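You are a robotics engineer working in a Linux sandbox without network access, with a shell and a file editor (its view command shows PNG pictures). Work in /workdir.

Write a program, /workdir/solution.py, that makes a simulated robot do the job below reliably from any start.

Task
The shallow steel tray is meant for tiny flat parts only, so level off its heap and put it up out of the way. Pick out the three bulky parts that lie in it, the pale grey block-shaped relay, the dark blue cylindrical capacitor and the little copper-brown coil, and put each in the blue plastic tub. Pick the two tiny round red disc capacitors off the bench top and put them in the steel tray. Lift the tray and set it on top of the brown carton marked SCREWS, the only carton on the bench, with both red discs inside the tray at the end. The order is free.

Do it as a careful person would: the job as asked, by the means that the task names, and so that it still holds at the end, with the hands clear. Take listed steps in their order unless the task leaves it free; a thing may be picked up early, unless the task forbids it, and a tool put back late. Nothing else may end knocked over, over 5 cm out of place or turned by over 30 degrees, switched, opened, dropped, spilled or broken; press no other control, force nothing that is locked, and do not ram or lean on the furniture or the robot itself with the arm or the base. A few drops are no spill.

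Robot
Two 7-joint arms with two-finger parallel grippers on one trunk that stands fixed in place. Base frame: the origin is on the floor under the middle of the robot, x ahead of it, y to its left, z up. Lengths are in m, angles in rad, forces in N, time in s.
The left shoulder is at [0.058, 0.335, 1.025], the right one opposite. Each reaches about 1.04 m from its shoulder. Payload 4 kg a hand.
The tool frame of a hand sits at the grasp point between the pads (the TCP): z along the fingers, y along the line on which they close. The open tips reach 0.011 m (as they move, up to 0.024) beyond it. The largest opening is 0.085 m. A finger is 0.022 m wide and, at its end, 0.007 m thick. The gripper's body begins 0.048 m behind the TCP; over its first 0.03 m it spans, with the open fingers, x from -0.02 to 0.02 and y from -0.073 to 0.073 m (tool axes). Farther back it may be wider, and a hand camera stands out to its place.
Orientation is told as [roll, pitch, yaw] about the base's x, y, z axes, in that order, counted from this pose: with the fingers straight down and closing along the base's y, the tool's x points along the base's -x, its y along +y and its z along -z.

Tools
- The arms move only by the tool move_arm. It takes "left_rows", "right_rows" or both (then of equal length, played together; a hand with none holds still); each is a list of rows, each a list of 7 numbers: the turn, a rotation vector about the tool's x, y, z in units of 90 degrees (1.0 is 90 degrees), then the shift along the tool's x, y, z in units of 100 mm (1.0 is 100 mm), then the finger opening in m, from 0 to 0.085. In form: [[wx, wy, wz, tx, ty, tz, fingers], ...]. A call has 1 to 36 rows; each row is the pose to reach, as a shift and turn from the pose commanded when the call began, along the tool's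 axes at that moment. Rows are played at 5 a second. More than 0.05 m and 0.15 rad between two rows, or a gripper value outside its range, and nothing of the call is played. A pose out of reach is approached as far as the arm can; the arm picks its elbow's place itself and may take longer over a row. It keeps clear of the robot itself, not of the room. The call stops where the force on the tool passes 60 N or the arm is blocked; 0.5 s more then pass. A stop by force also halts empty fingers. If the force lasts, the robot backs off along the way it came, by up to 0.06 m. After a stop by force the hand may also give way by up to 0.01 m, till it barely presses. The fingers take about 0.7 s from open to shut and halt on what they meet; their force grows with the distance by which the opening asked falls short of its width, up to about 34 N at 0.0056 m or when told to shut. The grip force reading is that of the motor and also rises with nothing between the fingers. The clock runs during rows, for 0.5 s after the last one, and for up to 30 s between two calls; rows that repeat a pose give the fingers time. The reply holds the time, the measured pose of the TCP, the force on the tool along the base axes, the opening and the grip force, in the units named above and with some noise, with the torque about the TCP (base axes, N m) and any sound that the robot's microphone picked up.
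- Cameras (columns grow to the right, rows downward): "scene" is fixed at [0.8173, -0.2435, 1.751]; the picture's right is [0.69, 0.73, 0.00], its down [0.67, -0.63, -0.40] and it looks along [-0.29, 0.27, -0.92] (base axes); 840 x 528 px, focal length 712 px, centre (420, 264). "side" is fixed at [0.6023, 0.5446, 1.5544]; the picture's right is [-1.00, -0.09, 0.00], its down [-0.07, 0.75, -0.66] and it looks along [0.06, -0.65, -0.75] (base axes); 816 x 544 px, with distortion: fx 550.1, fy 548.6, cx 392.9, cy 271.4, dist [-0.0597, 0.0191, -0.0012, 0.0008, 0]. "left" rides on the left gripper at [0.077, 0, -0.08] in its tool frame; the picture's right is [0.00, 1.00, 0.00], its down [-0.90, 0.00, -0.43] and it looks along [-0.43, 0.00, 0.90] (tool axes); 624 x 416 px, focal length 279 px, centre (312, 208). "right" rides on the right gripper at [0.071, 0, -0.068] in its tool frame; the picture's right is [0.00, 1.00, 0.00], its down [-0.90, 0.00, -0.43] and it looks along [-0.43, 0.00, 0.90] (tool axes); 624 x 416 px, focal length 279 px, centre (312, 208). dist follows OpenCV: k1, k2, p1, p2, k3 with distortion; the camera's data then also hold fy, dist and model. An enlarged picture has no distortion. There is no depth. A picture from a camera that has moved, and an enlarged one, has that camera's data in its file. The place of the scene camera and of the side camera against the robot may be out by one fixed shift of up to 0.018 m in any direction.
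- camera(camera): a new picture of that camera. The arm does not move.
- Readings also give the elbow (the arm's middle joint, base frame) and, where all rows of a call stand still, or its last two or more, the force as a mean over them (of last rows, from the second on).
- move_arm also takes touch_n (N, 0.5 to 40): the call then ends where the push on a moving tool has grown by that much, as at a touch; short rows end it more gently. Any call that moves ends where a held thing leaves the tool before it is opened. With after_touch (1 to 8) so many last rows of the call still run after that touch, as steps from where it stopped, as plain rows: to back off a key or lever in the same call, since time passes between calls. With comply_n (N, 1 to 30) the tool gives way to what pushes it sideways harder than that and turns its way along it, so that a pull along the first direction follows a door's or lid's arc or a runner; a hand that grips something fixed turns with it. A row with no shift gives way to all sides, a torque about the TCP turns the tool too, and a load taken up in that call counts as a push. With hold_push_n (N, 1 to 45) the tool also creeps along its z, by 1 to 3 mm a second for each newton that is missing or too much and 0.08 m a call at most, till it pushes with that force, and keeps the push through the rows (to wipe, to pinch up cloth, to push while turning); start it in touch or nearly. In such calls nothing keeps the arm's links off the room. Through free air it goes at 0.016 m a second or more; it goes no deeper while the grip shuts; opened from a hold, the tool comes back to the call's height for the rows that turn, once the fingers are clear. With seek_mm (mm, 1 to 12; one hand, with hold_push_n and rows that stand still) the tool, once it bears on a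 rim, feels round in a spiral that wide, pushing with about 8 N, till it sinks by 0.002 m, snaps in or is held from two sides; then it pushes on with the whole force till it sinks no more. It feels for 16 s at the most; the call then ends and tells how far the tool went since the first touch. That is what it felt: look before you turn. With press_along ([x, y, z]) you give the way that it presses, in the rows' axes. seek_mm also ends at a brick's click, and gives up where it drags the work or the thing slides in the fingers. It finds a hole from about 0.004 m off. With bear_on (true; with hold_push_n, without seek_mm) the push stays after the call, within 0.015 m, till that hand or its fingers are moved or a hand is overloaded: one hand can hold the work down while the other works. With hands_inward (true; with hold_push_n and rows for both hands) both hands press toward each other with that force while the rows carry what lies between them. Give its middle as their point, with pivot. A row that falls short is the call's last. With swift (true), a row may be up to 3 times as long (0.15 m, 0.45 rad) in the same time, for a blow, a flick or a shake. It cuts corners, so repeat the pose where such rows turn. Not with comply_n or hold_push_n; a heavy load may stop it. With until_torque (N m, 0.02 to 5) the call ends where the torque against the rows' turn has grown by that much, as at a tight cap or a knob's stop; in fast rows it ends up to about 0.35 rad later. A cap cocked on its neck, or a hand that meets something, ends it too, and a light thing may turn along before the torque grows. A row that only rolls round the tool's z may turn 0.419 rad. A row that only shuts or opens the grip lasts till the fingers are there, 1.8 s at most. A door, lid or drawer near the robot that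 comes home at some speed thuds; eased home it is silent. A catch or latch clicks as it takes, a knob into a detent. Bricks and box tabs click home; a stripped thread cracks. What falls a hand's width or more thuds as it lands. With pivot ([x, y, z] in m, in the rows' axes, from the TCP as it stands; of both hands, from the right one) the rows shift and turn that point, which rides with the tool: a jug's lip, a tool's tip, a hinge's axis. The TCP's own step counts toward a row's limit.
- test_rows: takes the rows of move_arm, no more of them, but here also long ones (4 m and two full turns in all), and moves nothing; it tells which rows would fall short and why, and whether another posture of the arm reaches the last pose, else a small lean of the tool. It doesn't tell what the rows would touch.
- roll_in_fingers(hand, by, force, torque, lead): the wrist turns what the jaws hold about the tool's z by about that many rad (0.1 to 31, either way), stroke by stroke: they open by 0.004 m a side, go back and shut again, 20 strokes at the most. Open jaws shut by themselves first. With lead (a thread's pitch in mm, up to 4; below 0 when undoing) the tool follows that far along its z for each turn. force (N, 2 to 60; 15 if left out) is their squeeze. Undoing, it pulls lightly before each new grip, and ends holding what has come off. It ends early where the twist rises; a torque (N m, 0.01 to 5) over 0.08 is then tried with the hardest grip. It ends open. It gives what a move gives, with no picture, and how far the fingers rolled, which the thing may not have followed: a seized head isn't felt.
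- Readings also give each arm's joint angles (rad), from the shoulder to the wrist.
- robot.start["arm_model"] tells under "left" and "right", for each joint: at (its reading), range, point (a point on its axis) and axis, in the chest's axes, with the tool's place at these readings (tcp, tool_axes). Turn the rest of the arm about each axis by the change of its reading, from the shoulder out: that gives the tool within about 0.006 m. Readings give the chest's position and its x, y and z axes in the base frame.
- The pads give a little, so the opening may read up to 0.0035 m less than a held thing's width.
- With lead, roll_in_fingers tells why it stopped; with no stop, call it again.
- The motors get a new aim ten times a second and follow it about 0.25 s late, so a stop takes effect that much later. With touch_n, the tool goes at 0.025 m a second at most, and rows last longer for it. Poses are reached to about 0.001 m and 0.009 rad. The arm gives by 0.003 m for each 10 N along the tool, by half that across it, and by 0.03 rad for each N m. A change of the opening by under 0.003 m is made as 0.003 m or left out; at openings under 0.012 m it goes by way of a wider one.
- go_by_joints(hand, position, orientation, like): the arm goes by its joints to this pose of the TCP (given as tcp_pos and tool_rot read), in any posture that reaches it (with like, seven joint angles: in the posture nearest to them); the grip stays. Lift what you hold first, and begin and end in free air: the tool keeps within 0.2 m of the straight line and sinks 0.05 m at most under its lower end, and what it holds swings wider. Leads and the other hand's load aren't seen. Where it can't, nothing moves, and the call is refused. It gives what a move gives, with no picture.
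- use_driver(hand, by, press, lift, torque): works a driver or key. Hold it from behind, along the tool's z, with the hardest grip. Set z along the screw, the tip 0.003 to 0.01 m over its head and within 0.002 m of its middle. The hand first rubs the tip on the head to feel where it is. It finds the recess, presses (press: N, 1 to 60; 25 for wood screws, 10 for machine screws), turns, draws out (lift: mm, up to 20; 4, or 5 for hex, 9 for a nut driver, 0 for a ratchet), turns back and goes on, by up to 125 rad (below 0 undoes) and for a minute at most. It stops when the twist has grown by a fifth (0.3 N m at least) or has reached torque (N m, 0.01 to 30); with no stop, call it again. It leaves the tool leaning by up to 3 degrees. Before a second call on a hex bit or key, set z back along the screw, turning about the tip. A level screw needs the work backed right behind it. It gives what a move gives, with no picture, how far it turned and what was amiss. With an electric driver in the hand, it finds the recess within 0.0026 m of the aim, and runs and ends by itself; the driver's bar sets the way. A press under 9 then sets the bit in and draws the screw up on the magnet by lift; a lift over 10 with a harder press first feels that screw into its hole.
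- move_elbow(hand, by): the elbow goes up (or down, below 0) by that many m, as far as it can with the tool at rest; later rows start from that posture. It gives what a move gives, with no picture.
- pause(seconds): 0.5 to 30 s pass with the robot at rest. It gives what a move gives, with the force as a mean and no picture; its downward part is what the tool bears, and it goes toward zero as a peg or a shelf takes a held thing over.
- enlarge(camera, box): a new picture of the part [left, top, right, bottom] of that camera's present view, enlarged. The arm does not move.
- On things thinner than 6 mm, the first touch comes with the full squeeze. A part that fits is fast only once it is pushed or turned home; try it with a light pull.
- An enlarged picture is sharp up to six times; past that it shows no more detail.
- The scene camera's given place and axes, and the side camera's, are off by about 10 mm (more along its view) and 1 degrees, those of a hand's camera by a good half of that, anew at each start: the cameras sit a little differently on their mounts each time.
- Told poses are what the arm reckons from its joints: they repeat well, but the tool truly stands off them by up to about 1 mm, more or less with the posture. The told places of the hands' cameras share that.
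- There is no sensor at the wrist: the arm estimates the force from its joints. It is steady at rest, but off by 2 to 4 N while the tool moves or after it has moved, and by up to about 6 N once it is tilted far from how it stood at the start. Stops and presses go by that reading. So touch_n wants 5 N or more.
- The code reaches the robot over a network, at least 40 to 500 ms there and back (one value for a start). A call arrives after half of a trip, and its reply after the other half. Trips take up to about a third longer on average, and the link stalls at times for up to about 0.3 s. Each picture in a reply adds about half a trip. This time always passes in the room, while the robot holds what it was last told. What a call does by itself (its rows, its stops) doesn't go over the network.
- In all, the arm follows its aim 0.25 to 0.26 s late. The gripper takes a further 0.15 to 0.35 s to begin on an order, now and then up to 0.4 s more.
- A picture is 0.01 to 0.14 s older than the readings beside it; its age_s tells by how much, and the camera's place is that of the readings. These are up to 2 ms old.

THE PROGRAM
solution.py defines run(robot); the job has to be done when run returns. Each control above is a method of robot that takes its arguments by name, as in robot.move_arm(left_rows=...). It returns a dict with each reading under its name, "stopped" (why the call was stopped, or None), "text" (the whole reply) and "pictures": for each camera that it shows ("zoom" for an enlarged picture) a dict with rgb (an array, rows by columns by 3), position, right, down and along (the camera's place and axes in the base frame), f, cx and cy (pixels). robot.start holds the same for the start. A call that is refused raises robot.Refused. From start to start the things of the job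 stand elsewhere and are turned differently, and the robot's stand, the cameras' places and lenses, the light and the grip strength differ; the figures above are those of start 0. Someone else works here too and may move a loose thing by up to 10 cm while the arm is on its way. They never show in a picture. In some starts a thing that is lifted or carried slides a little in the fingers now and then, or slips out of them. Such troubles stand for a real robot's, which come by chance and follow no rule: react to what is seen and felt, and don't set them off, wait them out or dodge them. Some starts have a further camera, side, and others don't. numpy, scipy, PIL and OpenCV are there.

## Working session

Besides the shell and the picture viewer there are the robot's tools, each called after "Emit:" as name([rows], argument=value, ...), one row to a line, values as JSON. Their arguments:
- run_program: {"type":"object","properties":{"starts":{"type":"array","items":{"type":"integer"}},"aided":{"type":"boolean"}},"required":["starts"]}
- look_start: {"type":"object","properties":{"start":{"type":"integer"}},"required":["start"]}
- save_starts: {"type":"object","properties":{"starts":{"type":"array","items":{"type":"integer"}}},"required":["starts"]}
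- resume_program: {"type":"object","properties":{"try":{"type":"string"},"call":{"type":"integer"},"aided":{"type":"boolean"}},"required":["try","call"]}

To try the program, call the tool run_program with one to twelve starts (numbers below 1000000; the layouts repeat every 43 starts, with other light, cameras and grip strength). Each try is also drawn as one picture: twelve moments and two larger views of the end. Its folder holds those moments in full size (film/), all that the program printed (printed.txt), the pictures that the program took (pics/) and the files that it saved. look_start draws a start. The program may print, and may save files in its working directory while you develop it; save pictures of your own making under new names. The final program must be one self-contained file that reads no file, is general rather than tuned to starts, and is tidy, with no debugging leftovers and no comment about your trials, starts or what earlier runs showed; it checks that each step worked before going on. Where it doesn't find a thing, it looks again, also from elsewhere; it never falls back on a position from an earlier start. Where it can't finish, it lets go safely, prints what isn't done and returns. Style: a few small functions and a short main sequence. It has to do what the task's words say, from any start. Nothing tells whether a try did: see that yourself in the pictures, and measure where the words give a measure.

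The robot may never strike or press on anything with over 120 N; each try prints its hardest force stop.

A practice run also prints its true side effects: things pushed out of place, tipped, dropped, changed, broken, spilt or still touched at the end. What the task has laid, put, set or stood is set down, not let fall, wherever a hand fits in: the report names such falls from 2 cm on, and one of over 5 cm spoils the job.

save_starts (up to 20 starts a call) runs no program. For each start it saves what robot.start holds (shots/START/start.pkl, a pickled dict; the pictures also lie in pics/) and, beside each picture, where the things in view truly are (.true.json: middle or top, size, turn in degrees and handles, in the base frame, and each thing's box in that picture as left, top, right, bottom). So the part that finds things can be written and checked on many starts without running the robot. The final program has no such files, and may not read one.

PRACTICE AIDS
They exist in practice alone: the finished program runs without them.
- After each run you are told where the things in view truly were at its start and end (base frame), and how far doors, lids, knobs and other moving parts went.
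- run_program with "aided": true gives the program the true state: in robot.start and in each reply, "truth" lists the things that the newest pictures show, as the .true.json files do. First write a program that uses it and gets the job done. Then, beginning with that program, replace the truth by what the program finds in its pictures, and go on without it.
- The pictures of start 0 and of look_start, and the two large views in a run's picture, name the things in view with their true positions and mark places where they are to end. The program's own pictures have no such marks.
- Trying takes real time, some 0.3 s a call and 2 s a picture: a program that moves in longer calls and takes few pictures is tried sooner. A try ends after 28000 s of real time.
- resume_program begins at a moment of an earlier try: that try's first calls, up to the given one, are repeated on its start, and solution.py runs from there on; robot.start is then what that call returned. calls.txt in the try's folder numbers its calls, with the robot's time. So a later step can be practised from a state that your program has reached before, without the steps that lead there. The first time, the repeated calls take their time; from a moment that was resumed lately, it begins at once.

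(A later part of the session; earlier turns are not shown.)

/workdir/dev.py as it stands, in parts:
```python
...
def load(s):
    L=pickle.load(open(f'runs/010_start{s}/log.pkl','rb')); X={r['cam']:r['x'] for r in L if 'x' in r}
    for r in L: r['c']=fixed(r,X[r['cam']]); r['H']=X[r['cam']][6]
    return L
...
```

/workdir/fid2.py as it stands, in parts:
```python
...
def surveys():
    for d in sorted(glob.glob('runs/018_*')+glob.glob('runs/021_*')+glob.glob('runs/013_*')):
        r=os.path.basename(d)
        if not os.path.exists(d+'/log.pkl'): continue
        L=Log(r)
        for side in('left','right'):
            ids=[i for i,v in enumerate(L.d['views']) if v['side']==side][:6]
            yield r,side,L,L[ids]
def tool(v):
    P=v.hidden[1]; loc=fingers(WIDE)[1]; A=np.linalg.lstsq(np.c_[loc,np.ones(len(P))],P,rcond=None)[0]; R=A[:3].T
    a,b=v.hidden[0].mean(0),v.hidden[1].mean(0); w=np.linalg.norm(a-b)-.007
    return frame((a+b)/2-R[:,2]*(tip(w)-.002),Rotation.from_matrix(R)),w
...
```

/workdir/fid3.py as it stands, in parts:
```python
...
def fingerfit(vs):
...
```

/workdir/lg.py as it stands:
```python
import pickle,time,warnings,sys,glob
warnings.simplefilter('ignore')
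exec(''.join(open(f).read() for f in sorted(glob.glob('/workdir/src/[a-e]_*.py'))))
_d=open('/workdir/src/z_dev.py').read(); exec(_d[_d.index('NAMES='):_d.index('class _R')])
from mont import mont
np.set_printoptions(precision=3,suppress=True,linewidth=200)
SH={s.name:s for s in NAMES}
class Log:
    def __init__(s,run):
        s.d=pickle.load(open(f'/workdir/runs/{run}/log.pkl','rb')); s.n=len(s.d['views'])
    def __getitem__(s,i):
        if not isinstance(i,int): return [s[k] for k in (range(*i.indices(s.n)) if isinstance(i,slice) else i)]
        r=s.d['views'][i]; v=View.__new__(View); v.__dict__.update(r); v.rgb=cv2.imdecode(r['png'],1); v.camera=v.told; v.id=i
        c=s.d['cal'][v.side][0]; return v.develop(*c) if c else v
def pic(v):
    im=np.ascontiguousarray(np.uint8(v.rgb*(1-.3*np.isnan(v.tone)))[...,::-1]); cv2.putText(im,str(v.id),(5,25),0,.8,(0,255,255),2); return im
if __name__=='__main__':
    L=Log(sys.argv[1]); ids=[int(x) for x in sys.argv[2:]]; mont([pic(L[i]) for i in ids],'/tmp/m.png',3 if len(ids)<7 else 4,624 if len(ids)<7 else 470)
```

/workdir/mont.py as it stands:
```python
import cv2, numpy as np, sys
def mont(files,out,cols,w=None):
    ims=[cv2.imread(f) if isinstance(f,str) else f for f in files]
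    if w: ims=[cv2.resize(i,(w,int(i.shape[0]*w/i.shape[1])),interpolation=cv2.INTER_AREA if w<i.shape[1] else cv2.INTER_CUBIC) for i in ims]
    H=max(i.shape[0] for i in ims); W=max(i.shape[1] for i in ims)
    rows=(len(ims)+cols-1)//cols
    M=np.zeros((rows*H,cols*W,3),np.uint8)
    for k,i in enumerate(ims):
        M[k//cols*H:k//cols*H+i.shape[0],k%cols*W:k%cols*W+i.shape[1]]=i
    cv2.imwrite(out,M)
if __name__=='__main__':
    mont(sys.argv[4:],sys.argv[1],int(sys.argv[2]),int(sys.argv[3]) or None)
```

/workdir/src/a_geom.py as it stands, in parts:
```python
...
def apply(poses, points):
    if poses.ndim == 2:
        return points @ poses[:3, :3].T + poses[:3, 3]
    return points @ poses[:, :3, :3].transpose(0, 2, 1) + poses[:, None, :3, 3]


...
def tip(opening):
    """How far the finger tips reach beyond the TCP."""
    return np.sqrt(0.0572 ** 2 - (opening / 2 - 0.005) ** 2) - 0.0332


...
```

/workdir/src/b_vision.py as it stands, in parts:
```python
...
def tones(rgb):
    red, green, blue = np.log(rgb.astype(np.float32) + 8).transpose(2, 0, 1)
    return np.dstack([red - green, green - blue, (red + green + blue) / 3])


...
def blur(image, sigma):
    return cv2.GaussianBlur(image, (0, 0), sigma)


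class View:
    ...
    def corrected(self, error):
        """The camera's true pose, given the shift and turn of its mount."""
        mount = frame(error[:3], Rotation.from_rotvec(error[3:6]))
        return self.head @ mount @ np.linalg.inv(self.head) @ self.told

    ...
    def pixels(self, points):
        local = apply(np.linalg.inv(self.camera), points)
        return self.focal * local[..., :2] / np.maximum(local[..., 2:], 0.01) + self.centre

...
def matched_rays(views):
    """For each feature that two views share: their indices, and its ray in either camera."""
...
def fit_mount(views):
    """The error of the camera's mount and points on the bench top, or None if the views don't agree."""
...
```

View /tmp/m.png

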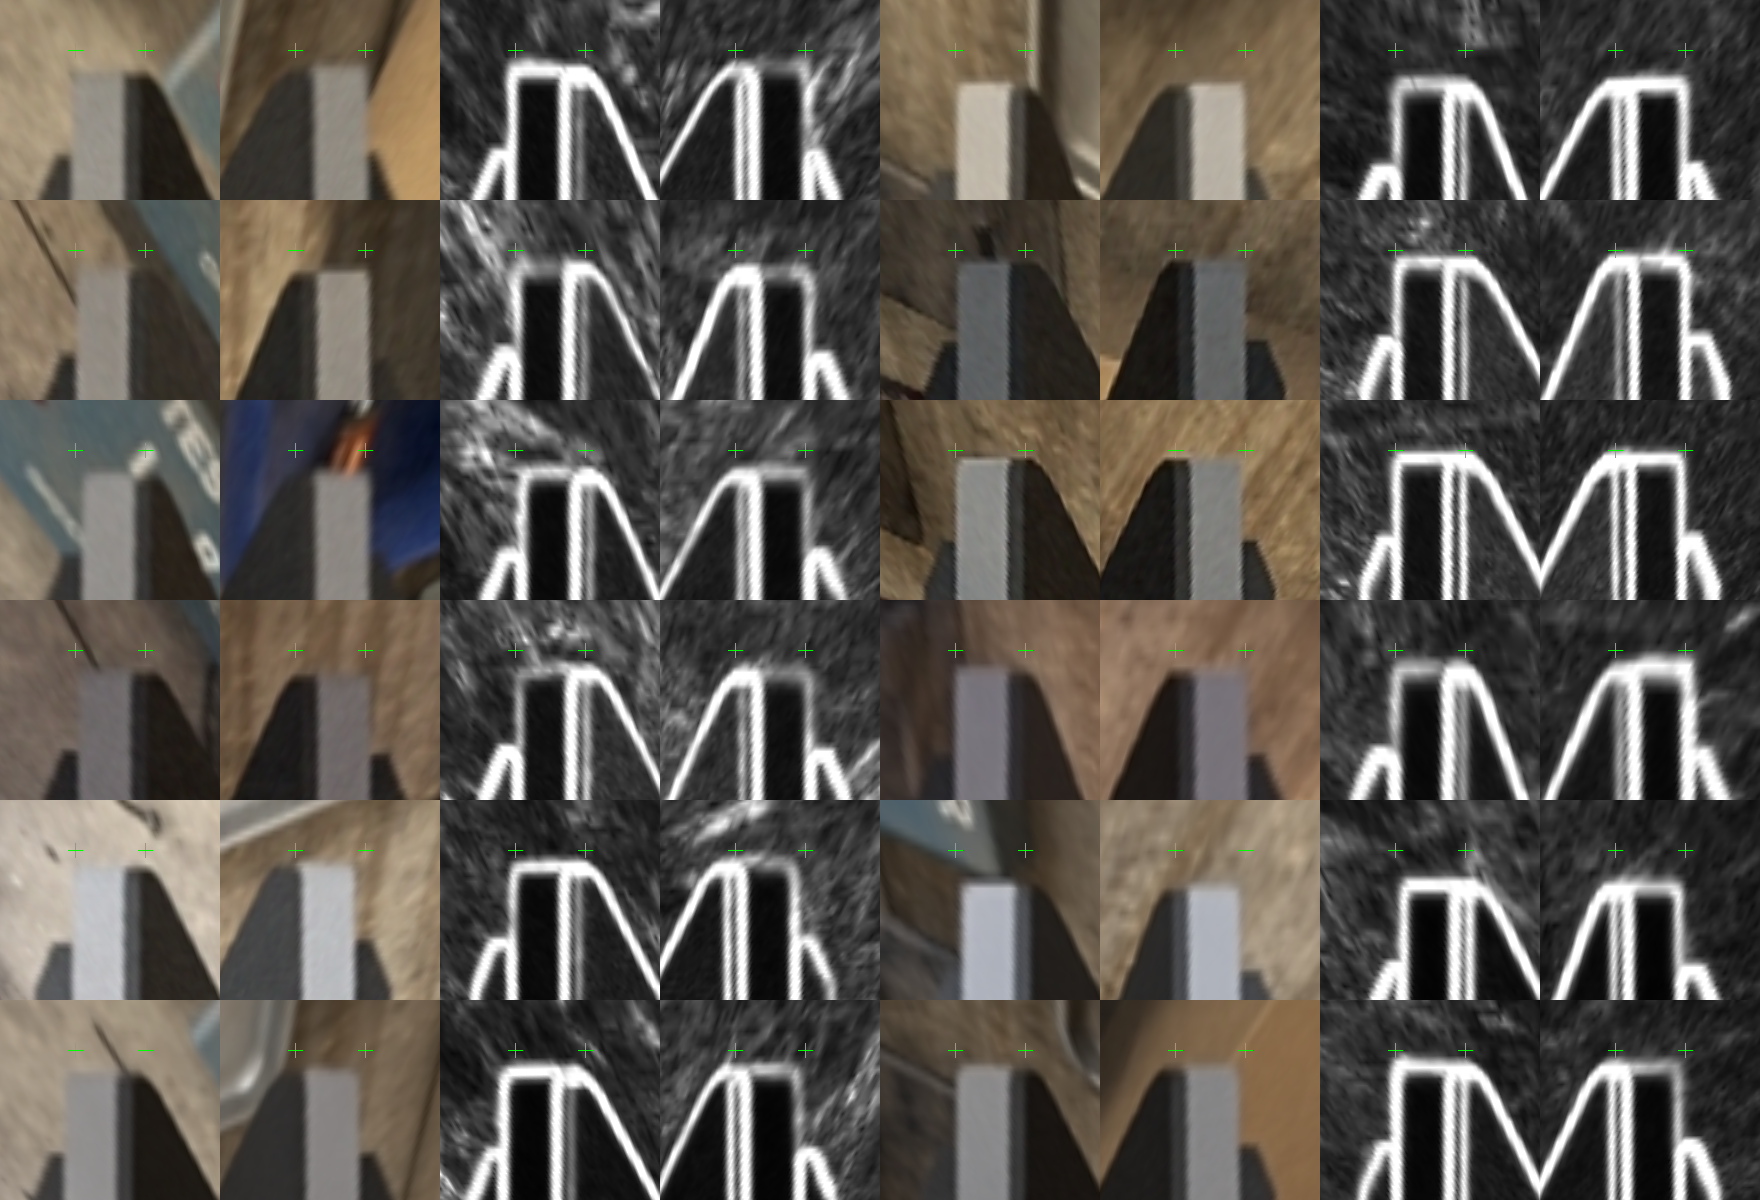

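```bash
cd /workdir && cat > fid4.py <<'E'
from fid2 import *
def tips(vs):
    v=vs[0]; T,w=tool(v)
    g=np.median([np.linalg.norm(np.gradient(blur(tones(u.rgb),.7),axis=(0,1)),axis=(0,3)) for u in vs],0).astype(np.float32)
    g=np.sqrt(g); out=[]
    for s in(-1,1):
        y,z=np.meshgrid(np.arange(-60,61)*.0001,np.arange(-120,61)*.0001,indexing='ij')
        nom=np.array([.011,s*(w/2+.00425),tip(w)-.0023])
        G=nom+np.stack([0*y,y,z],-1); px=v.pixels(apply(T,G)).astype(np.float32)
        im=cv2.remap(g,px,None,cv2.INTER_CUBIC)
        side=cv2.blur(im,(51,1)); top=cv2.blur(im,(1,35)); ins=cv2.blur(im,(41,25))
        sc=np.roll(side,(24,30),(0,1))+np.roll(side,(-24,30),(0,1))+top-2*np.roll(ins,35,1)
        sc[(abs(y)>.003)|(abs(z)>.004)]=-9
        k=np.unravel_index(sc.argmax(),sc.shape)
        out.append((apply(T,nom),px[k],(G[k]-nom)[1:]*1000))
    return out
def fit2(views,W):
    e0,P=fit_mount(views); cal=views[0].cal
    pairs,rays=matched_rays(views)
    def on(error,ch):
        cam=np.array([v.corrected(error) for v in views])[pairs[ch]]; o=cam[...,:3,3]; r=np.einsum('nkab,nkb->nka',cam[...,:3,:3],rays[ch])
        return o+r*((error[6]-o[...,2])/r[...,2])[...,None]
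    x0=np.r_[e0,P[0,2]]; ch=np.linalg.norm(np.diff(on(x0,slice(None))[...,:2],axis=1)[:,0],axis=1)<.002
    for v in views: v.camera=v.corrected(e0)
    t=tips(views); v=views[0]
    def res(e,W):
        v.camera=v.corrected(e)
        f=(v.pixels(np.array([a[0] for a in t]))-np.array([a[1] for a in t])).ravel()*.43
        r=np.diff(on(e,ch)[...,:2],axis=1).ravel()*1000
        return np.r_[np.sign(r)*.4*np.sqrt(np.log1p((r/.4)**2))/np.sqrt(len(r)),W*f]
    o=[x0]
    for w in W:
        f=least_squares(res,x0,x_scale=.01,args=(w,)); o.append(f.x); 
    return o,t,[np.linalg.norm(res(x,0)) for x in o]
if __name__=='__main__':
  R={}
  for r,side,L,vs in surveys():
    vs[0].cal=L.d['cal'][side][0]
    if vs[0].cal is None: continue
    o,t,rs=fit2(vs,(.1,.3,2)); R[r,side]=o
    print('%-12s %-5s'%(r,side),'tips',t[0][2].round(1),t[1][2].round(1),'bench',np.round([(x[6]-.76)*1000 for x in o],1),'rms',np.round(rs,3),'d',np.round((o[-1]-o[0])[:6]*1000,1),flush=True)
  pickle.dump(R,open('/tmp/fid4.pkl','wb'))
E
time python3 fid4.py
```

```text
Traceback (most recent call last):
  File "/workdir/fid4.py", line 40, in <module>
    o,t,rs=fit2(vs,(.1,.3,2)); R[r,side]=o
           ~~~~^^^^^^^^^^^^^^
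  File "/workdir/fid4.py", line 25, in fit2
    t=tips(views); v=views[0]
  File "/workdir/fid4.py", line 3, in tips
    v=vs[0]; T,w=tool(v)
                 ~~~~^^^
  File "/workdir/fid2.py", line 12, in tool
    P=v.hidden[1]; loc=fingers(WIDE)[1]; A=np.linalg.lstsq(np.c_[loc,np.ones(len(P))],P,rcond=None)[0]; R=A[:3].T
                                                           ~~~~~^^^^^^^^^^^^^^^^^^^^^
ValueError: all the input array dimensions except for the concatenation axis must match exactly, but along dimension 0, the array at index 0 has size 180 and the array at index 1 has size 147

real	0m2.266s
user	0m3.585s
sys	0m0.188s
```

```bash
cd /workdir && sed -i "s/+glob.glob('runs\/013_\*')//" fid2.py && time python3 fid4.py
```

```text
018_start10  left  tips [-0.4  0.3] [0.2 0.6] bench [1.5 1.6 1.5 1.5] rms [0.329 0.33  0.333 0.352] d [ 0.3  0.4  0.2  1.  -0.7  1.7]
018_start10  right tips [ 0.1 -1.2] [-0.1 -1.2] bench [3.1 2.2 2.1 2. ] rms [0.282 0.285 0.286 0.287] d [-0.  -0.6  0.9 -0.6 -0.   0. ]
018_start15  left  tips [0.  0.3] [0.4 0. ] bench [0.2 0.1 0.1 0.1] rms [0.345 0.345 0.347 0.36 ] d [-0.4  0.2  0.3  0.8  0.7 -1.6]
018_start15  right tips [0.1 1.2] [0.1 1.3] bench [0.2 1.3 1.5 1.5] rms [0.307 0.31  0.312 0.313] d [-0.1  0.6 -1.1  0.2  0.3  0.5]
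018_start20  left  tips [0.7 0.1] [0.2 0. ] bench [0.4 0.6 0.8 0.9] rms [0.309 0.311 0.323 0.333] d [-0.7 -0.2 -0.6 -0.7  1.3 -0.8]
018_start20  right tips [-0.1  1.5] [-0.2  1.5] bench [-1.1  0.2  0.4  0.5] rms [0.321 0.328 0.331 0.333] d [ 0.2  0.7 -1.5  0.2 -0.4  0.1]
018_start26  left  tips [0.3 0.3] [ 0.4 -0.1] bench [0.9 0.9 0.9 0.9] rms [0.352 0.352 0.358 0.385] d [-0.6  0.1 -0.   0.6  1.1 -2.6]
018_start26  right tips [0.  0.3] [0.2 0.3] bench [0.1 0.2 0.2 0.1] rms [0.25  0.251 0.251 0.252] d [-0.1  0.2 -0.   0.6  0.3 -0. ]
018_start27  left  tips [-0.4  0.7] [-1.1  1. ] bench [-1.  -0.1  0.1  0.1] rms [0.327 0.337 0.358 0.384] d [ 1.1  0.1 -1.5 -0.8 -2.1  2.5]
018_start27  right tips [ 0.7 -1.3] [-0.5 -1.4] bench [0.6 0.2 0.3 0.4] rms [0.267 0.27  0.279 0.288] d [-0.1 -1.1 -0.1 -2.8  0.1 -0.5]
018_start3   left  tips [-1.2  0.1] [-0.7  0.4] bench [0.4 0.3 0.1 0. ] rms [0.271 0.285 0.328 0.371] d [ 1.4  0.4  0.3  1.3 -3.1  2.3]
018_start3   right tips [0.  0.6] [-0.6  0.5] bench [0.1 0.8 1.  1.1] rms [0.266 0.269 0.283 0.293] d [ 0.4  0.  -1.1 -0.7 -0.8 -0.4]
018_start30  left  tips [-0.2  1.7] [0.2 1.5] bench [-0.2  0.9  1.   1. ] rms [0.309 0.313 0.315 0.321] d [-0.   0.9 -1.   1.2  0.  -1.1]
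018_start30  right tips [-0.3  0.1] [-0.4  0.2] bench [0.6 0.7 0.8 0.8] rms [0.295 0.296 0.303 0.312] d [ 0.5  0.  -0.2 -0.1 -1.2  0.7]
018_start36  left  tips [0. 0.] [-0.8 -0.1] bench [-0.   0.2  0.4  0.4] rms [0.287 0.29  0.305 0.313] d [ 0.5 -0.4 -0.8 -1.4 -1.2 -0.4]
018_start36  right tips [0.1 0.3] [-0.5  0.5] bench [-0.3  0.1  0.4  0.6] rms [0.243 0.245 0.258 0.284] d [ 0.4 -0.1 -1.1 -0.9 -0.7  1.1]
021_start45  left  tips [ 0.4 -1. ] [-0.2 -0.6] bench [1.1 0.7 0.8 0.9] rms [0.308 0.309 0.312 0.347] d [ 0.  -0.7  0.  -1.4  0.1  2.3]
021_start45  right tips [ 0.8 -0.6] [-1.1 -1.6] bench [0.7 0.7 1.2 1.6] rms [0.311 0.315 0.34  0.439] d [-0.2 -1.4 -1.3 -4.2  0.4 -5.9]
021_start47  left  tips [-0.2 -0.2] [-0.7 -0.6] bench [0.8 0.6 0.6 0.6] rms [0.348 0.348 0.352 0.372] d [ 0.4 -0.3 -0.2 -0.3 -1.  -2.3]
021_start47  right tips [-0.1  0.9] [-0.6  1. ] bench [-1.9 -1.1 -0.7 -0.6] rms [0.27  0.276 0.295 0.31 ] d [ 0.6  0.2 -1.4 -0.6 -1.2  0.8]
021_start49  left  tips [-0.4  0.5] [-0.4  0.6] bench [0.5 0.9 0.9 0.9] rms [0.29  0.292 0.301 0.309] d [ 0.6  0.3 -0.5  0.4 -1.2  0.8]
021_start49  right tips [ 0.2 -0.5] [-0.3 -0.4] bench [0.4 0.2 0.3 0.4] rms [0.276 0.277 0.28  0.285] d [ 0.1 -0.4 -0.2 -0.9 -0.2  0.6]
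021_start59  left  tips [-0.1  0. ] [-0.5  0. ] bench [0.2 0.3 0.4 0.5] rms [0.308 0.309 0.313 0.315] d [ 0.4 -0.2 -0.5 -0.5 -0.8  0.1]
021_start59  right tips [-0.2 -0.1] [-0.3 -0.6] bench [0.6 0.4 0.4 0.4] rms [0.281 0.282 0.283 0.321] d [ 0.2 -0.2  0.2 -0.2 -0.5 -2.4]
021_start63  left  tips [ 0.3 -0.5] [-0.7 -0.4] bench [0.1 0.1 0.2 0.3] rms [0.325 0.326 0.333 0.342] d [ 0.4 -0.5 -0.7 -1.5 -0.8  0.6]
021_start63  right tips [0.1 0.7] [-0.1  0.3] bench [-0.5 -0.1  0.1  0.2] rms [0.257 0.258 0.261 0.304] d [-0.1  0.2 -0.7 -0.3  0.2 -2.1]
021_start66  left  tips [0.2 0.1] [0.4 0.4] bench [1.3 1.3 1.4 1.4] rms [0.323 0.323 0.326 0.338] d [-0.3  0.2 -0.   0.8  0.9  1.5]
021_start66  right tips [ 0.4 -0.2] [ 0.  -0.4] bench [-0.2 -0.3 -0.3 -0.2] rms [0.299 0.299 0.302 0.317] d [-0.3 -0.3 -0.1 -0.6  0.5 -1.3]
021_start72  left  tips [1.1 0.4] [ 0.3 -0.2] bench [-0.9 -0.4 -0.   0.1] rms [0.348 0.354 0.373 0.424] d [-1.3 -0.3 -0.9 -1.9  2.8 -4.3]
021_start72  right tips [0.7 1.4] [-0.7  1.8] bench [-1.8  0.2  0.8  1. ] rms [0.33  0.343 0.37  0.393] d [ 0.3  0.1 -2.9 -2.3 -0.8  2.7]
021_start74  left  tips [ 0.3 -0.2] [-0.8 -0.1] bench [-0.4 -0.1  0.1  0.2] rms [0.305 0.308 0.32  0.33 ] d [ 0.4 -0.4 -1.1 -1.5 -0.7  0.6]
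021_start74  right tips [0.4 1.2] [-0.9  1.2] bench [-1.4 -0.1  0.5  0.7] rms [0.245 0.264 0.299 0.312] d [ 0.4  0.  -2.5 -1.8 -0.8  0.2]
021_start80  left  tips [ 0.7 -1.7] [-0.7 -1.6] bench [1.6 0.8 1.  1. ] rms [0.328 0.333 0.342 0.349] d [-0.1 -1.3 -0.1 -2.7  0.2  0.5]
021_start80  right tips [ 0.3 -0.6] [-0.7 -0.6] bench [0.3 0.3 0.5 0.6] rms [0.294 0.295 0.306 0.314] d [ 0.2 -0.7 -0.5 -1.9 -0.5  0.1]
021_start82  left  tips [1.1 0.7] [0.4 1.2] bench [-1.1 -0.1  0.4  0.6] rms [0.315 0.324 0.347 0.377] d [-0.9  0.2 -1.7 -1.1  2.2  2.4]
021_start82  right tips [ 0.5 -0.5] [-0.1 -0.5] bench [0.7 0.5 0.5 0.6] rms [0.229 0.23  0.24  0.252] d [-0.3 -0.5 -0.2 -1.1  0.9 -0.2]
021_start84  left  tips [-0.1 -0.3] [-0.8 -0.4] bench [0.1 0.1 0.2 0.2] rms [0.281 0.284 0.295 0.3  ] d [ 0.5 -0.4 -0.4 -1.2 -1.2 -0.4]
021_start84  right tips [0.6 0.8] [-0.4  0.6] bench [-0.2  0.8  1.1  1.2] rms [0.289 0.294 0.31  0.333] d [-0.2 -0.2 -1.7 -1.8  0.1 -1.1]
real	1m9.269s
user	2m1.307s
sys	0m2.034s
```

```bash
cd /workdir && cat > fid5.py <<'E'
from fid4 import *
from fid3 import fingerfit
R=pickle.load(open('/tmp/fid4.pkl','rb'))
for r,side,L,vs in list(surveys())[16:]:
    print(r,side,(L.d['cal'][side][0][0]*1000).round(1),round(L.d['cal'][side][1]*1000-760,1),(R[r,side][0]*1000).round(1),fingerfit(vs)[:,1]+2.3,[a[2][1].round(1) for a in tips(vs)])
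E
python3 fid5.py | sed 's/np.float64//g'; grep fit_mount runs/021_start72/dev.txt
```

```text
021_start45 left [-2.4 -2.8 -5.6 -4.   1.5  1.7] 1.1 [ -2.4  -2.8  -5.6  -4.    1.5   1.7 761.1] [-0.5 -0.5] [(-1.0), (-0.6)]
021_start45 right [ -1.9   2.3 -10.9   5.2  -1.7  -0.9] 0.7 [ -1.9   2.3 -10.9   5.2  -1.7  -0.9 760.7] [ 0.  -0.9] [(-0.6), (-1.6)]
021_start47 left [-1.9 -1.4  2.9  5.  -5.4  9.7] 0.8 [ -1.9  -1.4   2.9   5.   -5.4   9.7 760.8] [-0.1 -0.7] [(-0.2), (-0.6)]
021_start47 right [ 5.9  0.1 -0.9  5.1  4.9  2.5] -1.9 [  5.9   0.1  -0.9   5.1   4.9   2.5 758.1] [-0.2  0.6] [(0.9), (1.0)]
021_start49 left [  1.5   0.4  -0.4  -4.4 -16.1  -8. ] 0.5 [  1.5   0.4  -0.4  -4.4 -16.1  -8.  760.5] [0.4 1. ] [(0.5), (0.6)]
021_start49 right [-1.9  0.1 -0.7  9.9 -7.8 -2.9] 0.4 [ -1.9   0.1  -0.7   9.9  -7.8  -2.9 760.4] [-0.5 -0.3] [(-0.5), (-0.4)]
021_start59 left [-3.6 -2.2 -6.7  3.6  1.9  6.2] 0.2 [ -3.6  -2.2  -6.7   3.6   1.9   6.2 760.2] [ 0.3 -0.1] [(0.0), (0.0)]
021_start59 right [-2.7  9.1 -8.3  9.6  4.4 -3.5] 0.6 [ -2.7   9.1  -8.3   9.6   4.4  -3.5 760.6] [-0.2 -0.3] [(-0.1), (-0.6)]
021_start63 left [  4.8   3.6   4.3  -8.3 -10.    1.8] 0.1 [  4.8   3.6   4.3  -8.3 -10.    1.8 760.1] [0.5 0.1] [(-0.5), (-0.4)]
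021_start63 right [-3.7  3.  -0.6  3.6 -2.8  6.5] -0.5 [ -3.7   3.   -0.6   3.6  -2.8   6.5 759.5] [0.8 0.4] [(0.7), (0.3)]
021_start66 left [-1.4  3.1  3.5 -2.8 -3.4  6.3] 1.3 [ -1.4   3.1   3.5  -2.8  -3.4   6.3 761.3] [-0.4 -0.5] [(0.1), (0.4)]
021_start66 right [-1.3 -3.4  6.3  3.9  6.9  4.6] -0.2 [ -1.3  -3.4   6.3   3.9   6.9   4.6 759.8] [-0.3 -0.8] [(-0.2), (-0.4)]
021_start72 left [-3.8 -1.9 -3.7 -2.5 -1.3  4.9] -0.9 [ -3.8  -1.9  -3.7  -2.5  -1.3   4.9 759.1] [-4.7 -1.5] [(0.4), (-0.2)]
021_start72 right [  2.8   0.1   7.8   7.9 -10.5  -9.2] -1.8 [  2.8   0.1   7.8   7.9 -10.5  -9.2 758.2] [1.5 1. ] [(1.4), (1.8)]
021_start74 left [ 0.5  8.5 -0.5  0.4 -2.3  4. ] -0.4 [  0.5   8.5  -0.5   0.4  -2.3   4.  759.6] [ 0.3 -4.7] [(-0.2), (-0.1)]
021_start74 right [ 3.  -1.2  6.   3.7 -6.9  3.4] -1.4 [  3.   -1.2   6.    3.7  -6.9   3.4 758.6] [1.3 1.1] [(1.2), (1.2)]
021_start80 left [-5.1  5.2 -1.4  8.9  2.8 -4.7] 1.6 [ -5.1   5.2  -1.4   8.9   2.8  -4.7 761.6] [-1.7 -1.3] [(-1.7), (-1.6)]
021_start80 right [-2.2  3.1  4.9 -5.5  0.9  0.1] 0.3 [ -2.2   3.1   4.9  -5.5   0.9   0.1 760.3] [-0.7 -4.7] [(-0.6), (-0.6)]
021_start82 left [-1.5  4.3 -0.9  4.4 -1.9  2.7] -1.1 [ -1.5   4.3  -0.9   4.4  -1.9   2.7 758.9] [0.6 0.7] [(0.7), (1.2)]
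021_start82 right [-4.8 -1.3 -3.1  3.4 -1.8 -1.4] 0.7 [ -4.8  -1.3  -3.1   3.4  -1.8  -1.4 760.7] [-0.3  0. ] [(-0.5), (-0.5)]
021_start84 left [ -4.8   3.5   5.8 -15.1   5.3  -4.9] 0.1 [ -4.8   3.5   5.8 -15.1   5.3  -4.9 760.1] [1.1 0.9] [(-0.3), (-0.4)]
021_start84 right [ 1.9 -4.  -0.2  9.6 -2.  -6.4] -0.2 [  1.9  -4.   -0.2   9.6  -2.   -6.4 759.8] [0.4 1.1] [(0.8), (0.6)]
[13 26s] fit_mount ([2.8, 0.1, 7.8, 7.9, -10.5, -9.2], 2109, 0.7582) cpu 1.3
[219 359s] fit_mount ([-3.8, -1.9, -3.7, -2.5, -1.3, 4.9], 1643, 0.7591) cpu 1.3
```

```bash
cd /workdir && cat > fid6.py <<'E'
from fid2 import *
for r,side,L,vs in list(surveys())[16:]:
    o=[]
    for v in vs:
        D=np.linalg.inv(v.head)@v.told
        o.append('%.1f/%.1f'%(np.linalg.norm(D[:3,3])*1000,Rotation.from_matrix(D[:3,:3]).magnitude()*1000))
    print(r,side,*o)
E
python3 fid6.py; cat runs/021_start84/calls.txt | head -12 | cut -c1-200; python3 - <<'E'
import pickle
s=pickle.load(open('/workdir/shots/3/start.pkl','rb'))
print(s.keys()); print({k:v for k,v in s['pictures']['left'].items() if k!='rgb'}); print(s['left_tool_rot'],s['left_tcp_pos'])
E
```

```text
021_start45 left 0.6/2.4 0.7/4.6 1.0/5.4 0.9/6.2 0.8/5.2 0.5/3.4
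021_start45 right 0.3/2.4 0.5/2.9 0.6/3.6 0.3/3.7 0.7/3.7 0.8/2.4
021_start47 left 0.6/2.4 1.2/1.4 1.2/3.1 1.6/2.1 1.0/2.2 0.9/0.7
021_start47 right 0.3/1.6 0.7/2.0 0.7/2.0 0.7/2.5 0.7/2.2 0.5/1.5
021_start49 left 0.6/2.0 1.0/2.0 1.4/2.3 1.1/2.1 1.0/1.1 0.7/2.3
021_start49 right 0.4/0.9 0.5/2.3 0.3/2.1 0.6/1.0 0.3/1.3 0.4/1.4
021_start59 left 0.2/1.0 0.4/1.1 0.7/2.8 0.5/1.8 0.8/1.8 0.8/1.1
021_start59 right 0.6/1.2 0.6/1.5 0.4/1.7 0.7/2.7 0.4/1.7 0.5/1.9
021_start63 left 0.5/2.5 1.0/3.4 1.1/2.1 1.1/1.1 1.2/3.0 0.8/1.6
021_start63 right 0.6/2.3 0.6/2.4 1.1/2.0 0.8/2.2 0.9/3.8 1.0/3.0
021_start66 left 0.4/0.4 0.8/1.8 0.9/1.8 1.1/1.4 1.1/1.3 0.8/2.2
021_start66 right 0.7/1.8 0.6/2.1 0.7/1.7 0.7/2.0 0.6/1.2 0.4/1.2
021_start72 left 0.3/2.0 0.5/4.0 0.9/6.6 0.7/7.0 0.8/5.1 0.8/3.8
021_start72 right 0.1/4.2 0.3/5.5 0.3/5.6 0.5/6.3 0.6/5.5 0.7/4.5
021_start74 left 0.4/1.6 0.6/2.0 0.8/2.3 0.7/2.6 0.7/2.1 0.6/2.4
021_start74 right 0.1/0.9 0.3/1.5 0.5/3.1 0.4/2.8 0.7/1.5 0.4/1.2
021_start80 left 0.5/2.2 0.6/1.5 1.0/2.0 1.2/2.8 1.0/1.8 0.6/1.9
021_start80 right 0.3/1.6 0.4/1.6 0.7/2.0 0.7/2.4 0.4/2.1 0.5/2.9
021_start82 left 0.3/1.6 0.4/1.8 0.8/2.2 0.9/3.2 1.0/1.4 0.6/1.8
021_start82 right 0.2/2.1 0.6/2.3 0.6/1.2 0.6/2.9 0.3/3.8 0.5/3.2
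021_start84 left 0.1/2.9 0.8/3.2 0.7/5.2 0.8/5.0 0.7/3.4 0.9/2.8
021_start84 right 0.4/1.4 0.2/2.1 0.4/3.8 0.2/3.8 0.3/3.8 0.2/2.9
1 6.8 s move_arm
2 10.0 s move_arm
3 10.1 s camera
4 12.9 s move_arm
5 13.0 s camera
6 16.1 s move_arm
7 16.2 s camera
8 18.8 s move_arm
9 18.9 s camera
10 22.0 s move_arm
11 22.1 s camera
12 24.9 s move_arm
dict_keys(['stopped', 'text', 'time_s', 'left_tcp_pos', 'left_tool_rot', 'left_force', 'left_torque', 'left_grip_width', 'left_grip_force', 'left_joint angles', 'left_elbow', 'right_tcp_pos', 'right_tool_rot', 'right_force', 'right_torque', 'right_grip_width', 'right_grip_force', 'right_joint angles', 'right_elbow', 'chest position', 'chest axes', 'pictures', 'arm_model'])
{'position': array([0.4031, 0.2547, 1.0939]), 'right': array([8.e-04, 1.e+00, 2.e-04]), 'down': array([ 9.025e-01, -7.000e-04,  4.308e-01]), 'along': array([ 4.308e-01, -2.000e-04, -9.025e-01]), 'f': 279.0, 'cx': 312.0, 'cy': 208.0, 'age_s': 0.119}
[0.0, 0.0, -0.002] [0.4796, 0.2553, 1.0138]
```

```bash
cd /workdir && cat > fid6.py <<'E'
from fid2 import *
for r in sys.argv[1:]:
  L=Log(r)
  for i,v in enumerate(L.d['views']):
    if v['side']!='left': continue
    D=np.linalg.inv(v['head'])@v['told']
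    print(i,v['call'],'base',((v['told']-v['head'])[:3,3]*1000).round(1),'cam',(D[:3,3]*1000).round(1),(Rotation.from_matrix(D[:3,:3]).as_rotvec()*1000).round(1) if v['focal']<300 else '',v['head'][:3,3].round(2))
E
python3 fid6.py 021_start47 | head -30; python3 fid6.py 021_start72 | head -16
```

```text
42 124 base [-0.5 -0.2 -0.2] cam [ 0.4 -0.5 -0.1] [1.9 0.1 1.4] [0.59 0.1  1.05]
43 126 base [ 0.1 -1.1  0.2] cam [ 0.2 -1.  -0.6] [0.7 0.3 1.2] [0.69 0.01 1.02]
44 128 base [ 0.4 -1.   0.4] cam [ 0.8 -0.8 -0.4] [ 2.6 -0.4  1.6] [0.74 0.05 1.12]
45 130 base [ 0.8 -1.3  0.2] cam [ 1.3 -0.9 -0.2] [ 1.5 -0.6  1.3] [0.74 0.3  1.12]
46 132 base [ 0.8 -0.4  0.2] cam [ 0.9 -0.2 -0.1] [1.2 0.2 1.8] [0.7  0.36 1.04]
47 134 base [ 0.9 -0.2  0. ] cam [0.8 0.2 0.2] [0.5 0.3 0.2] [0.68 0.36 1.06]
48 136 base [ 1.  -1.   0.1] cam [ 1.  -1.  -0.1]  [0.67 0.34 1.02]
49 138 base [ 0.7 -1.3  0.2] cam [ 1.4 -0.6 -0.2]  [0.67 0.39 1.02]
50 140 base [ 0.7 -0.7 -0.1] cam [ 0.7 -0.7  0.1]  [0.63 0.36 1.02]
51 144 base [ 0.1 -1.   0.3] cam [-0.2 -1.  -0.4]  [0.67 0.33 0.94]
52 154 base [ 0.9 -1.3  0.2] cam [ 1.4 -0.8 -0.2]  [0.67 0.34 1.02]
53 156 base [ 0.7 -1.3  0.1] cam [ 1.3 -0.7 -0.1]  [0.67 0.39 1.02]
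54 158 base [ 0.7 -1.   0.1] cam [ 1.  -0.6 -0.1]  [0.63 0.36 1.02]
55 162 base [0.7 0.1 0.1] cam [ 0.7 -0.1 -0.1]  [0.67 0.39 0.94]
56 172 base [ 0.8 -1.1 -0.1] cam [ 1.1 -0.8  0.1]  [0.67 0.33 1.02]
57 174 base [ 0.8 -1.   0.1] cam [ 1.  -0.7 -0.1]  [0.67 0.39 1.02]
58 176 base [ 0.8 -1.1  0.1] cam [ 1.2 -0.7 -0.1]  [0.63 0.36 1.02]
59 180 base [ 0.6 -1.   0.3] cam [ 1.  -0.8 -0.3]  [0.69 0.36 0.95]
60 191 base [ 0.6 -1.2  0.1] cam [ 1.2 -0.5 -0.1]  [0.68 0.34 1.02]
61 193 base [ 0.8 -1.1  0.2] cam [ 1.2 -0.7 -0.2]  [0.68 0.39 1.02]
62 195 base [ 0.9 -0.8 -0.3] cam [ 0.8 -0.9  0.3]  [0.64 0.36 1.02]
63 199 base [ 0.8 -0.9 -0.1] cam [ 0.8 -0.9  0. ]  [0.7  0.36 0.95]
64 210 base [ 0.7 -0.9  0.2] cam [ 0.9 -0.6 -0.2]  [0.68 0.34 1.02]
65 212 base [ 0.9 -0.8 -0.1] cam [ 0.8 -0.9  0.1]  [0.68 0.39 1.02]
66 214 base [ 1. -1.  0.] cam [ 1. -1. -0.]  [0.64 0.36 1.02]
67 218 base [ 0.4 -1.1 -0.1] cam [ 1.1 -0.4  0. ]  [0.73 0.36 0.94]
68 228 base [ 1. -1.  0.] cam [ 1. -1. -0.]  [0.68 0.34 1.02]
69 230 base [ 0.8 -1.   0.4] cam [ 1.  -0.7 -0.4]  [0.68 0.38 1.02]
70 232 base [ 1.  -1.2  0.4] cam [ 1.2 -0.9 -0.4]  [0.64 0.36 1.02]
71 236 base [ 0.6 -1.1  0.3] cam [ 0.9 -0.8 -0.2]  [0.68 0.37 0.95]
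80 209 base [0.2 0.3 0.1] cam [-0.   0.3  0.1] [-0.6  1.   1.6] [0.6  0.1  1.05]
81 211 base [0.2 0.5 0.1] cam [-0.3  0.4  0.1] [-3.5  1.   1.5] [0.69 0.01 1.02]
82 213 base [-0.5  0.7  0.4] cam [-0.5  0.7 -0.4] [-6.5  1.2  0.3] [0.74 0.05 1.12]
83 215 base [-0.4  0.6  0. ] cam [-0.6  0.4 -0. ] [-6.9 -0.7  0.6] [0.74 0.3  1.12]
84 217 base [-0.8  0.2 -0.1] cam [-0.7  0.4  0.1] [-4.3 -2.8 -0.7] [0.7  0.35 1.04]
85 219 base [-0.7  0.3  0.3] cam [-0.6 -0.1 -0.6] [-2.2 -3.1 -0.5] [0.68 0.36 1.06]
86 221 base [-0.2  0.6 -0.2] cam [-0.5  0.3  0.2]  [0.74 0.21 1.02]
87 223 base [-0.4  1.  -0.1] cam [-1.   0.5  0.1]  [0.74 0.26 1.02]
88 225 base [-0.3  0.5 -0.2] cam [-0.5  0.4  0.2]  [0.7  0.24 1.02]
89 229 base [-0.4  0.9 -0. ] cam [-0.9  0.3 -0.1]  [0.71 0.23 0.94]
90 236 base [-0.2  0.5  0.1] cam [-0.4  0.4 -0.2] [-5.9 -0.2 -0.3] [0.71 0.   0.95]
91 239 base [-0.4  0.5 -0.2] cam [-0.3  0.6  0.1] [-5.7  0.6  0.4] [ 0.74 -0.01  0.9 ]
92 245 base [-0.2  0.6 -0.2] cam [-0.5  0.5  0.1] [-6.5  0.5  0.7] [ 0.73 -0.03  1.02]
93 247 base [-0.3  0.5 -0. ] cam [-0.3  0.5  0. ] [-5.5  1.3  0.4] [0.73 0.02 1.02]
94 249 base [ 0.1  0.6 -0.2] cam [-0.6  0.1  0.2] [-5.7  0.8 -0.5] [ 0.69 -0.01  1.02]
95 251 base [-0.3  0.8  0.1] cam [-0.8  0.3 -0.1]  [0.76 0.3  1.02]
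```

```bash
cd /workdir && cat > fid7.py <<'E'
from fid2 import *
import scipy.optimize as so
_ls=least_squares; last={}
import lg
def ls(*a,**k):
    o=_ls(*a,**k); last['o']=o; return o
lg.least_squares=ls
for r,side,L,vs in list(surveys())[16:]:
    s='%s %-5s'%(r,side)
    told=[v.told.copy() for v in vs]
    for mode in('told','head','pos','rot'):
        for v,t in zip(vs,told):
            v.told={'told':t,'head':v.head}.get(mode,t).copy()
            if mode=='pos': v.told[:3,3]=v.head[:3,3]
            if mode=='rot': v.told[:3,:3]=v.head[:3,:3]
        e,P=fit_mount(vs); s+=' | %s %.3f n%d b%.1f'%(mode,np.median(abs(last['o'].fun)),len(P),P[0,2]*1000-760)
    print(s,flush=True)
E
python3 fid7.py
```

```text
021_start45 left  | told 0.236 n1946 b1.1 | head 0.277 n1915 b0.2 | pos 0.211 n1930 b0.2 | rot 0.253 n1890 b1.2
021_start45 right | told 0.264 n3243 b0.7 | head 0.262 n3233 b1.3 | pos 0.323 n3227 b1.2 | rot 0.212 n3286 b0.8
021_start47 left  | told 0.262 n1480 b0.8 | head 0.257 n1498 b-1.9 | pos 0.374 n1486 b-0.3 | rot 0.244 n1483 b-0.9
021_start47 right | told 0.185 n3060 b-1.9 | head 0.263 n3096 b-2.3 | pos 0.204 n3154 b-2.2 | rot 0.231 n3044 b-2.2
021_start49 left  | told 0.194 n2244 b0.5 | head 0.222 n2150 b1.8 | pos 0.204 n2190 b-0.4 | rot 0.294 n2094 b2.7
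021_start49 right | told 0.195 n2005 b0.4 | head 0.298 n1960 b2.1 | pos 0.240 n1950 b1.0 | rot 0.367 n1948 b1.6
021_start59 left  | told 0.218 n1966 b0.2 | head 0.295 n1849 b-0.4 | pos 0.210 n1895 b0.0 | rot 0.276 n1901 b-0.1
021_start59 right | told 0.208 n2706 b0.6 | head 0.222 n2701 b-1.3 | pos 0.226 n2695 b0.2 | rot 0.290 n2685 b-1.1
021_start63 left  | told 0.256 n1476 b0.1 | head 0.271 n1460 b-0.3 | pos 0.252 n1472 b1.9 | rot 0.289 n1457 b-2.1
021_start63 right | told 0.187 n3309 b-0.5 | head 0.197 n3249 b1.0 | pos 0.245 n3256 b-0.2 | rot 0.223 n3286 b0.5
021_start66 left  | told 0.247 n1948 b1.3 | head 0.278 n1961 b-0.4 | pos 0.312 n1906 b1.9 | rot 0.296 n1940 b-0.6
021_start66 right | told 0.235 n1847 b-0.2 | head 0.229 n1833 b1.6 | pos 0.245 n1847 b-0.6 | rot 0.222 n1823 b2.0
021_start72 left  | told 0.306 n1643 b-0.9 | head 0.290 n1667 b3.2 | pos 0.294 n1655 b-1.1 | rot 0.304 n1632 b3.5
021_start72 right | told 0.281 n2109 b-1.8 | head 0.305 n2071 b-0.7 | pos 0.276 n2048 b-1.3 | rot 0.308 n2077 b-1.4
021_start74 left  | told 0.200 n1458 b-0.4 | head 0.291 n1413 b0.6 | pos 0.207 n1407 b-0.0 | rot 0.318 n1403 b0.2
021_start74 right | told 0.165 n3580 b-1.4 | head 0.191 n3627 b1.4 | pos 0.188 n3602 b-1.3 | rot 0.223 n3547 b1.3
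021_start80 left  | told 0.261 n1643 b1.6 | head 0.282 n1598 b0.8 | pos 0.260 n1643 b-0.1 | rot 0.275 n1608 b2.5
021_start80 right | told 0.223 n1691 b0.3 | head 0.228 n1649 b-0.1 | pos 0.207 n1691 b-0.7 | rot 0.269 n1585 b0.8
021_start82 left  | told 0.235 n1616 b-1.1 | head 0.295 n1588 b-0.3 | pos 0.256 n1613 b-1.8 | rot 0.313 n1572 b0.5
021_start82 right | told 0.148 n3368 b0.7 | head 0.193 n3386 b-1.6 | pos 0.149 n3372 b0.5 | rot 0.206 n3289 b-1.3
021_start84 left  | told 0.190 n2064 b0.1 | head 0.250 n2068 b-0.7 | pos 0.223 n2075 b0.5 | rot 0.298 n2020 b-1.3
021_start84 right | told 0.214 n2544 b-0.2 | head 0.206 n2584 b-0.0 | pos 0.223 n2585 b0.2 | rot 0.238 n2568 b-0.4
```

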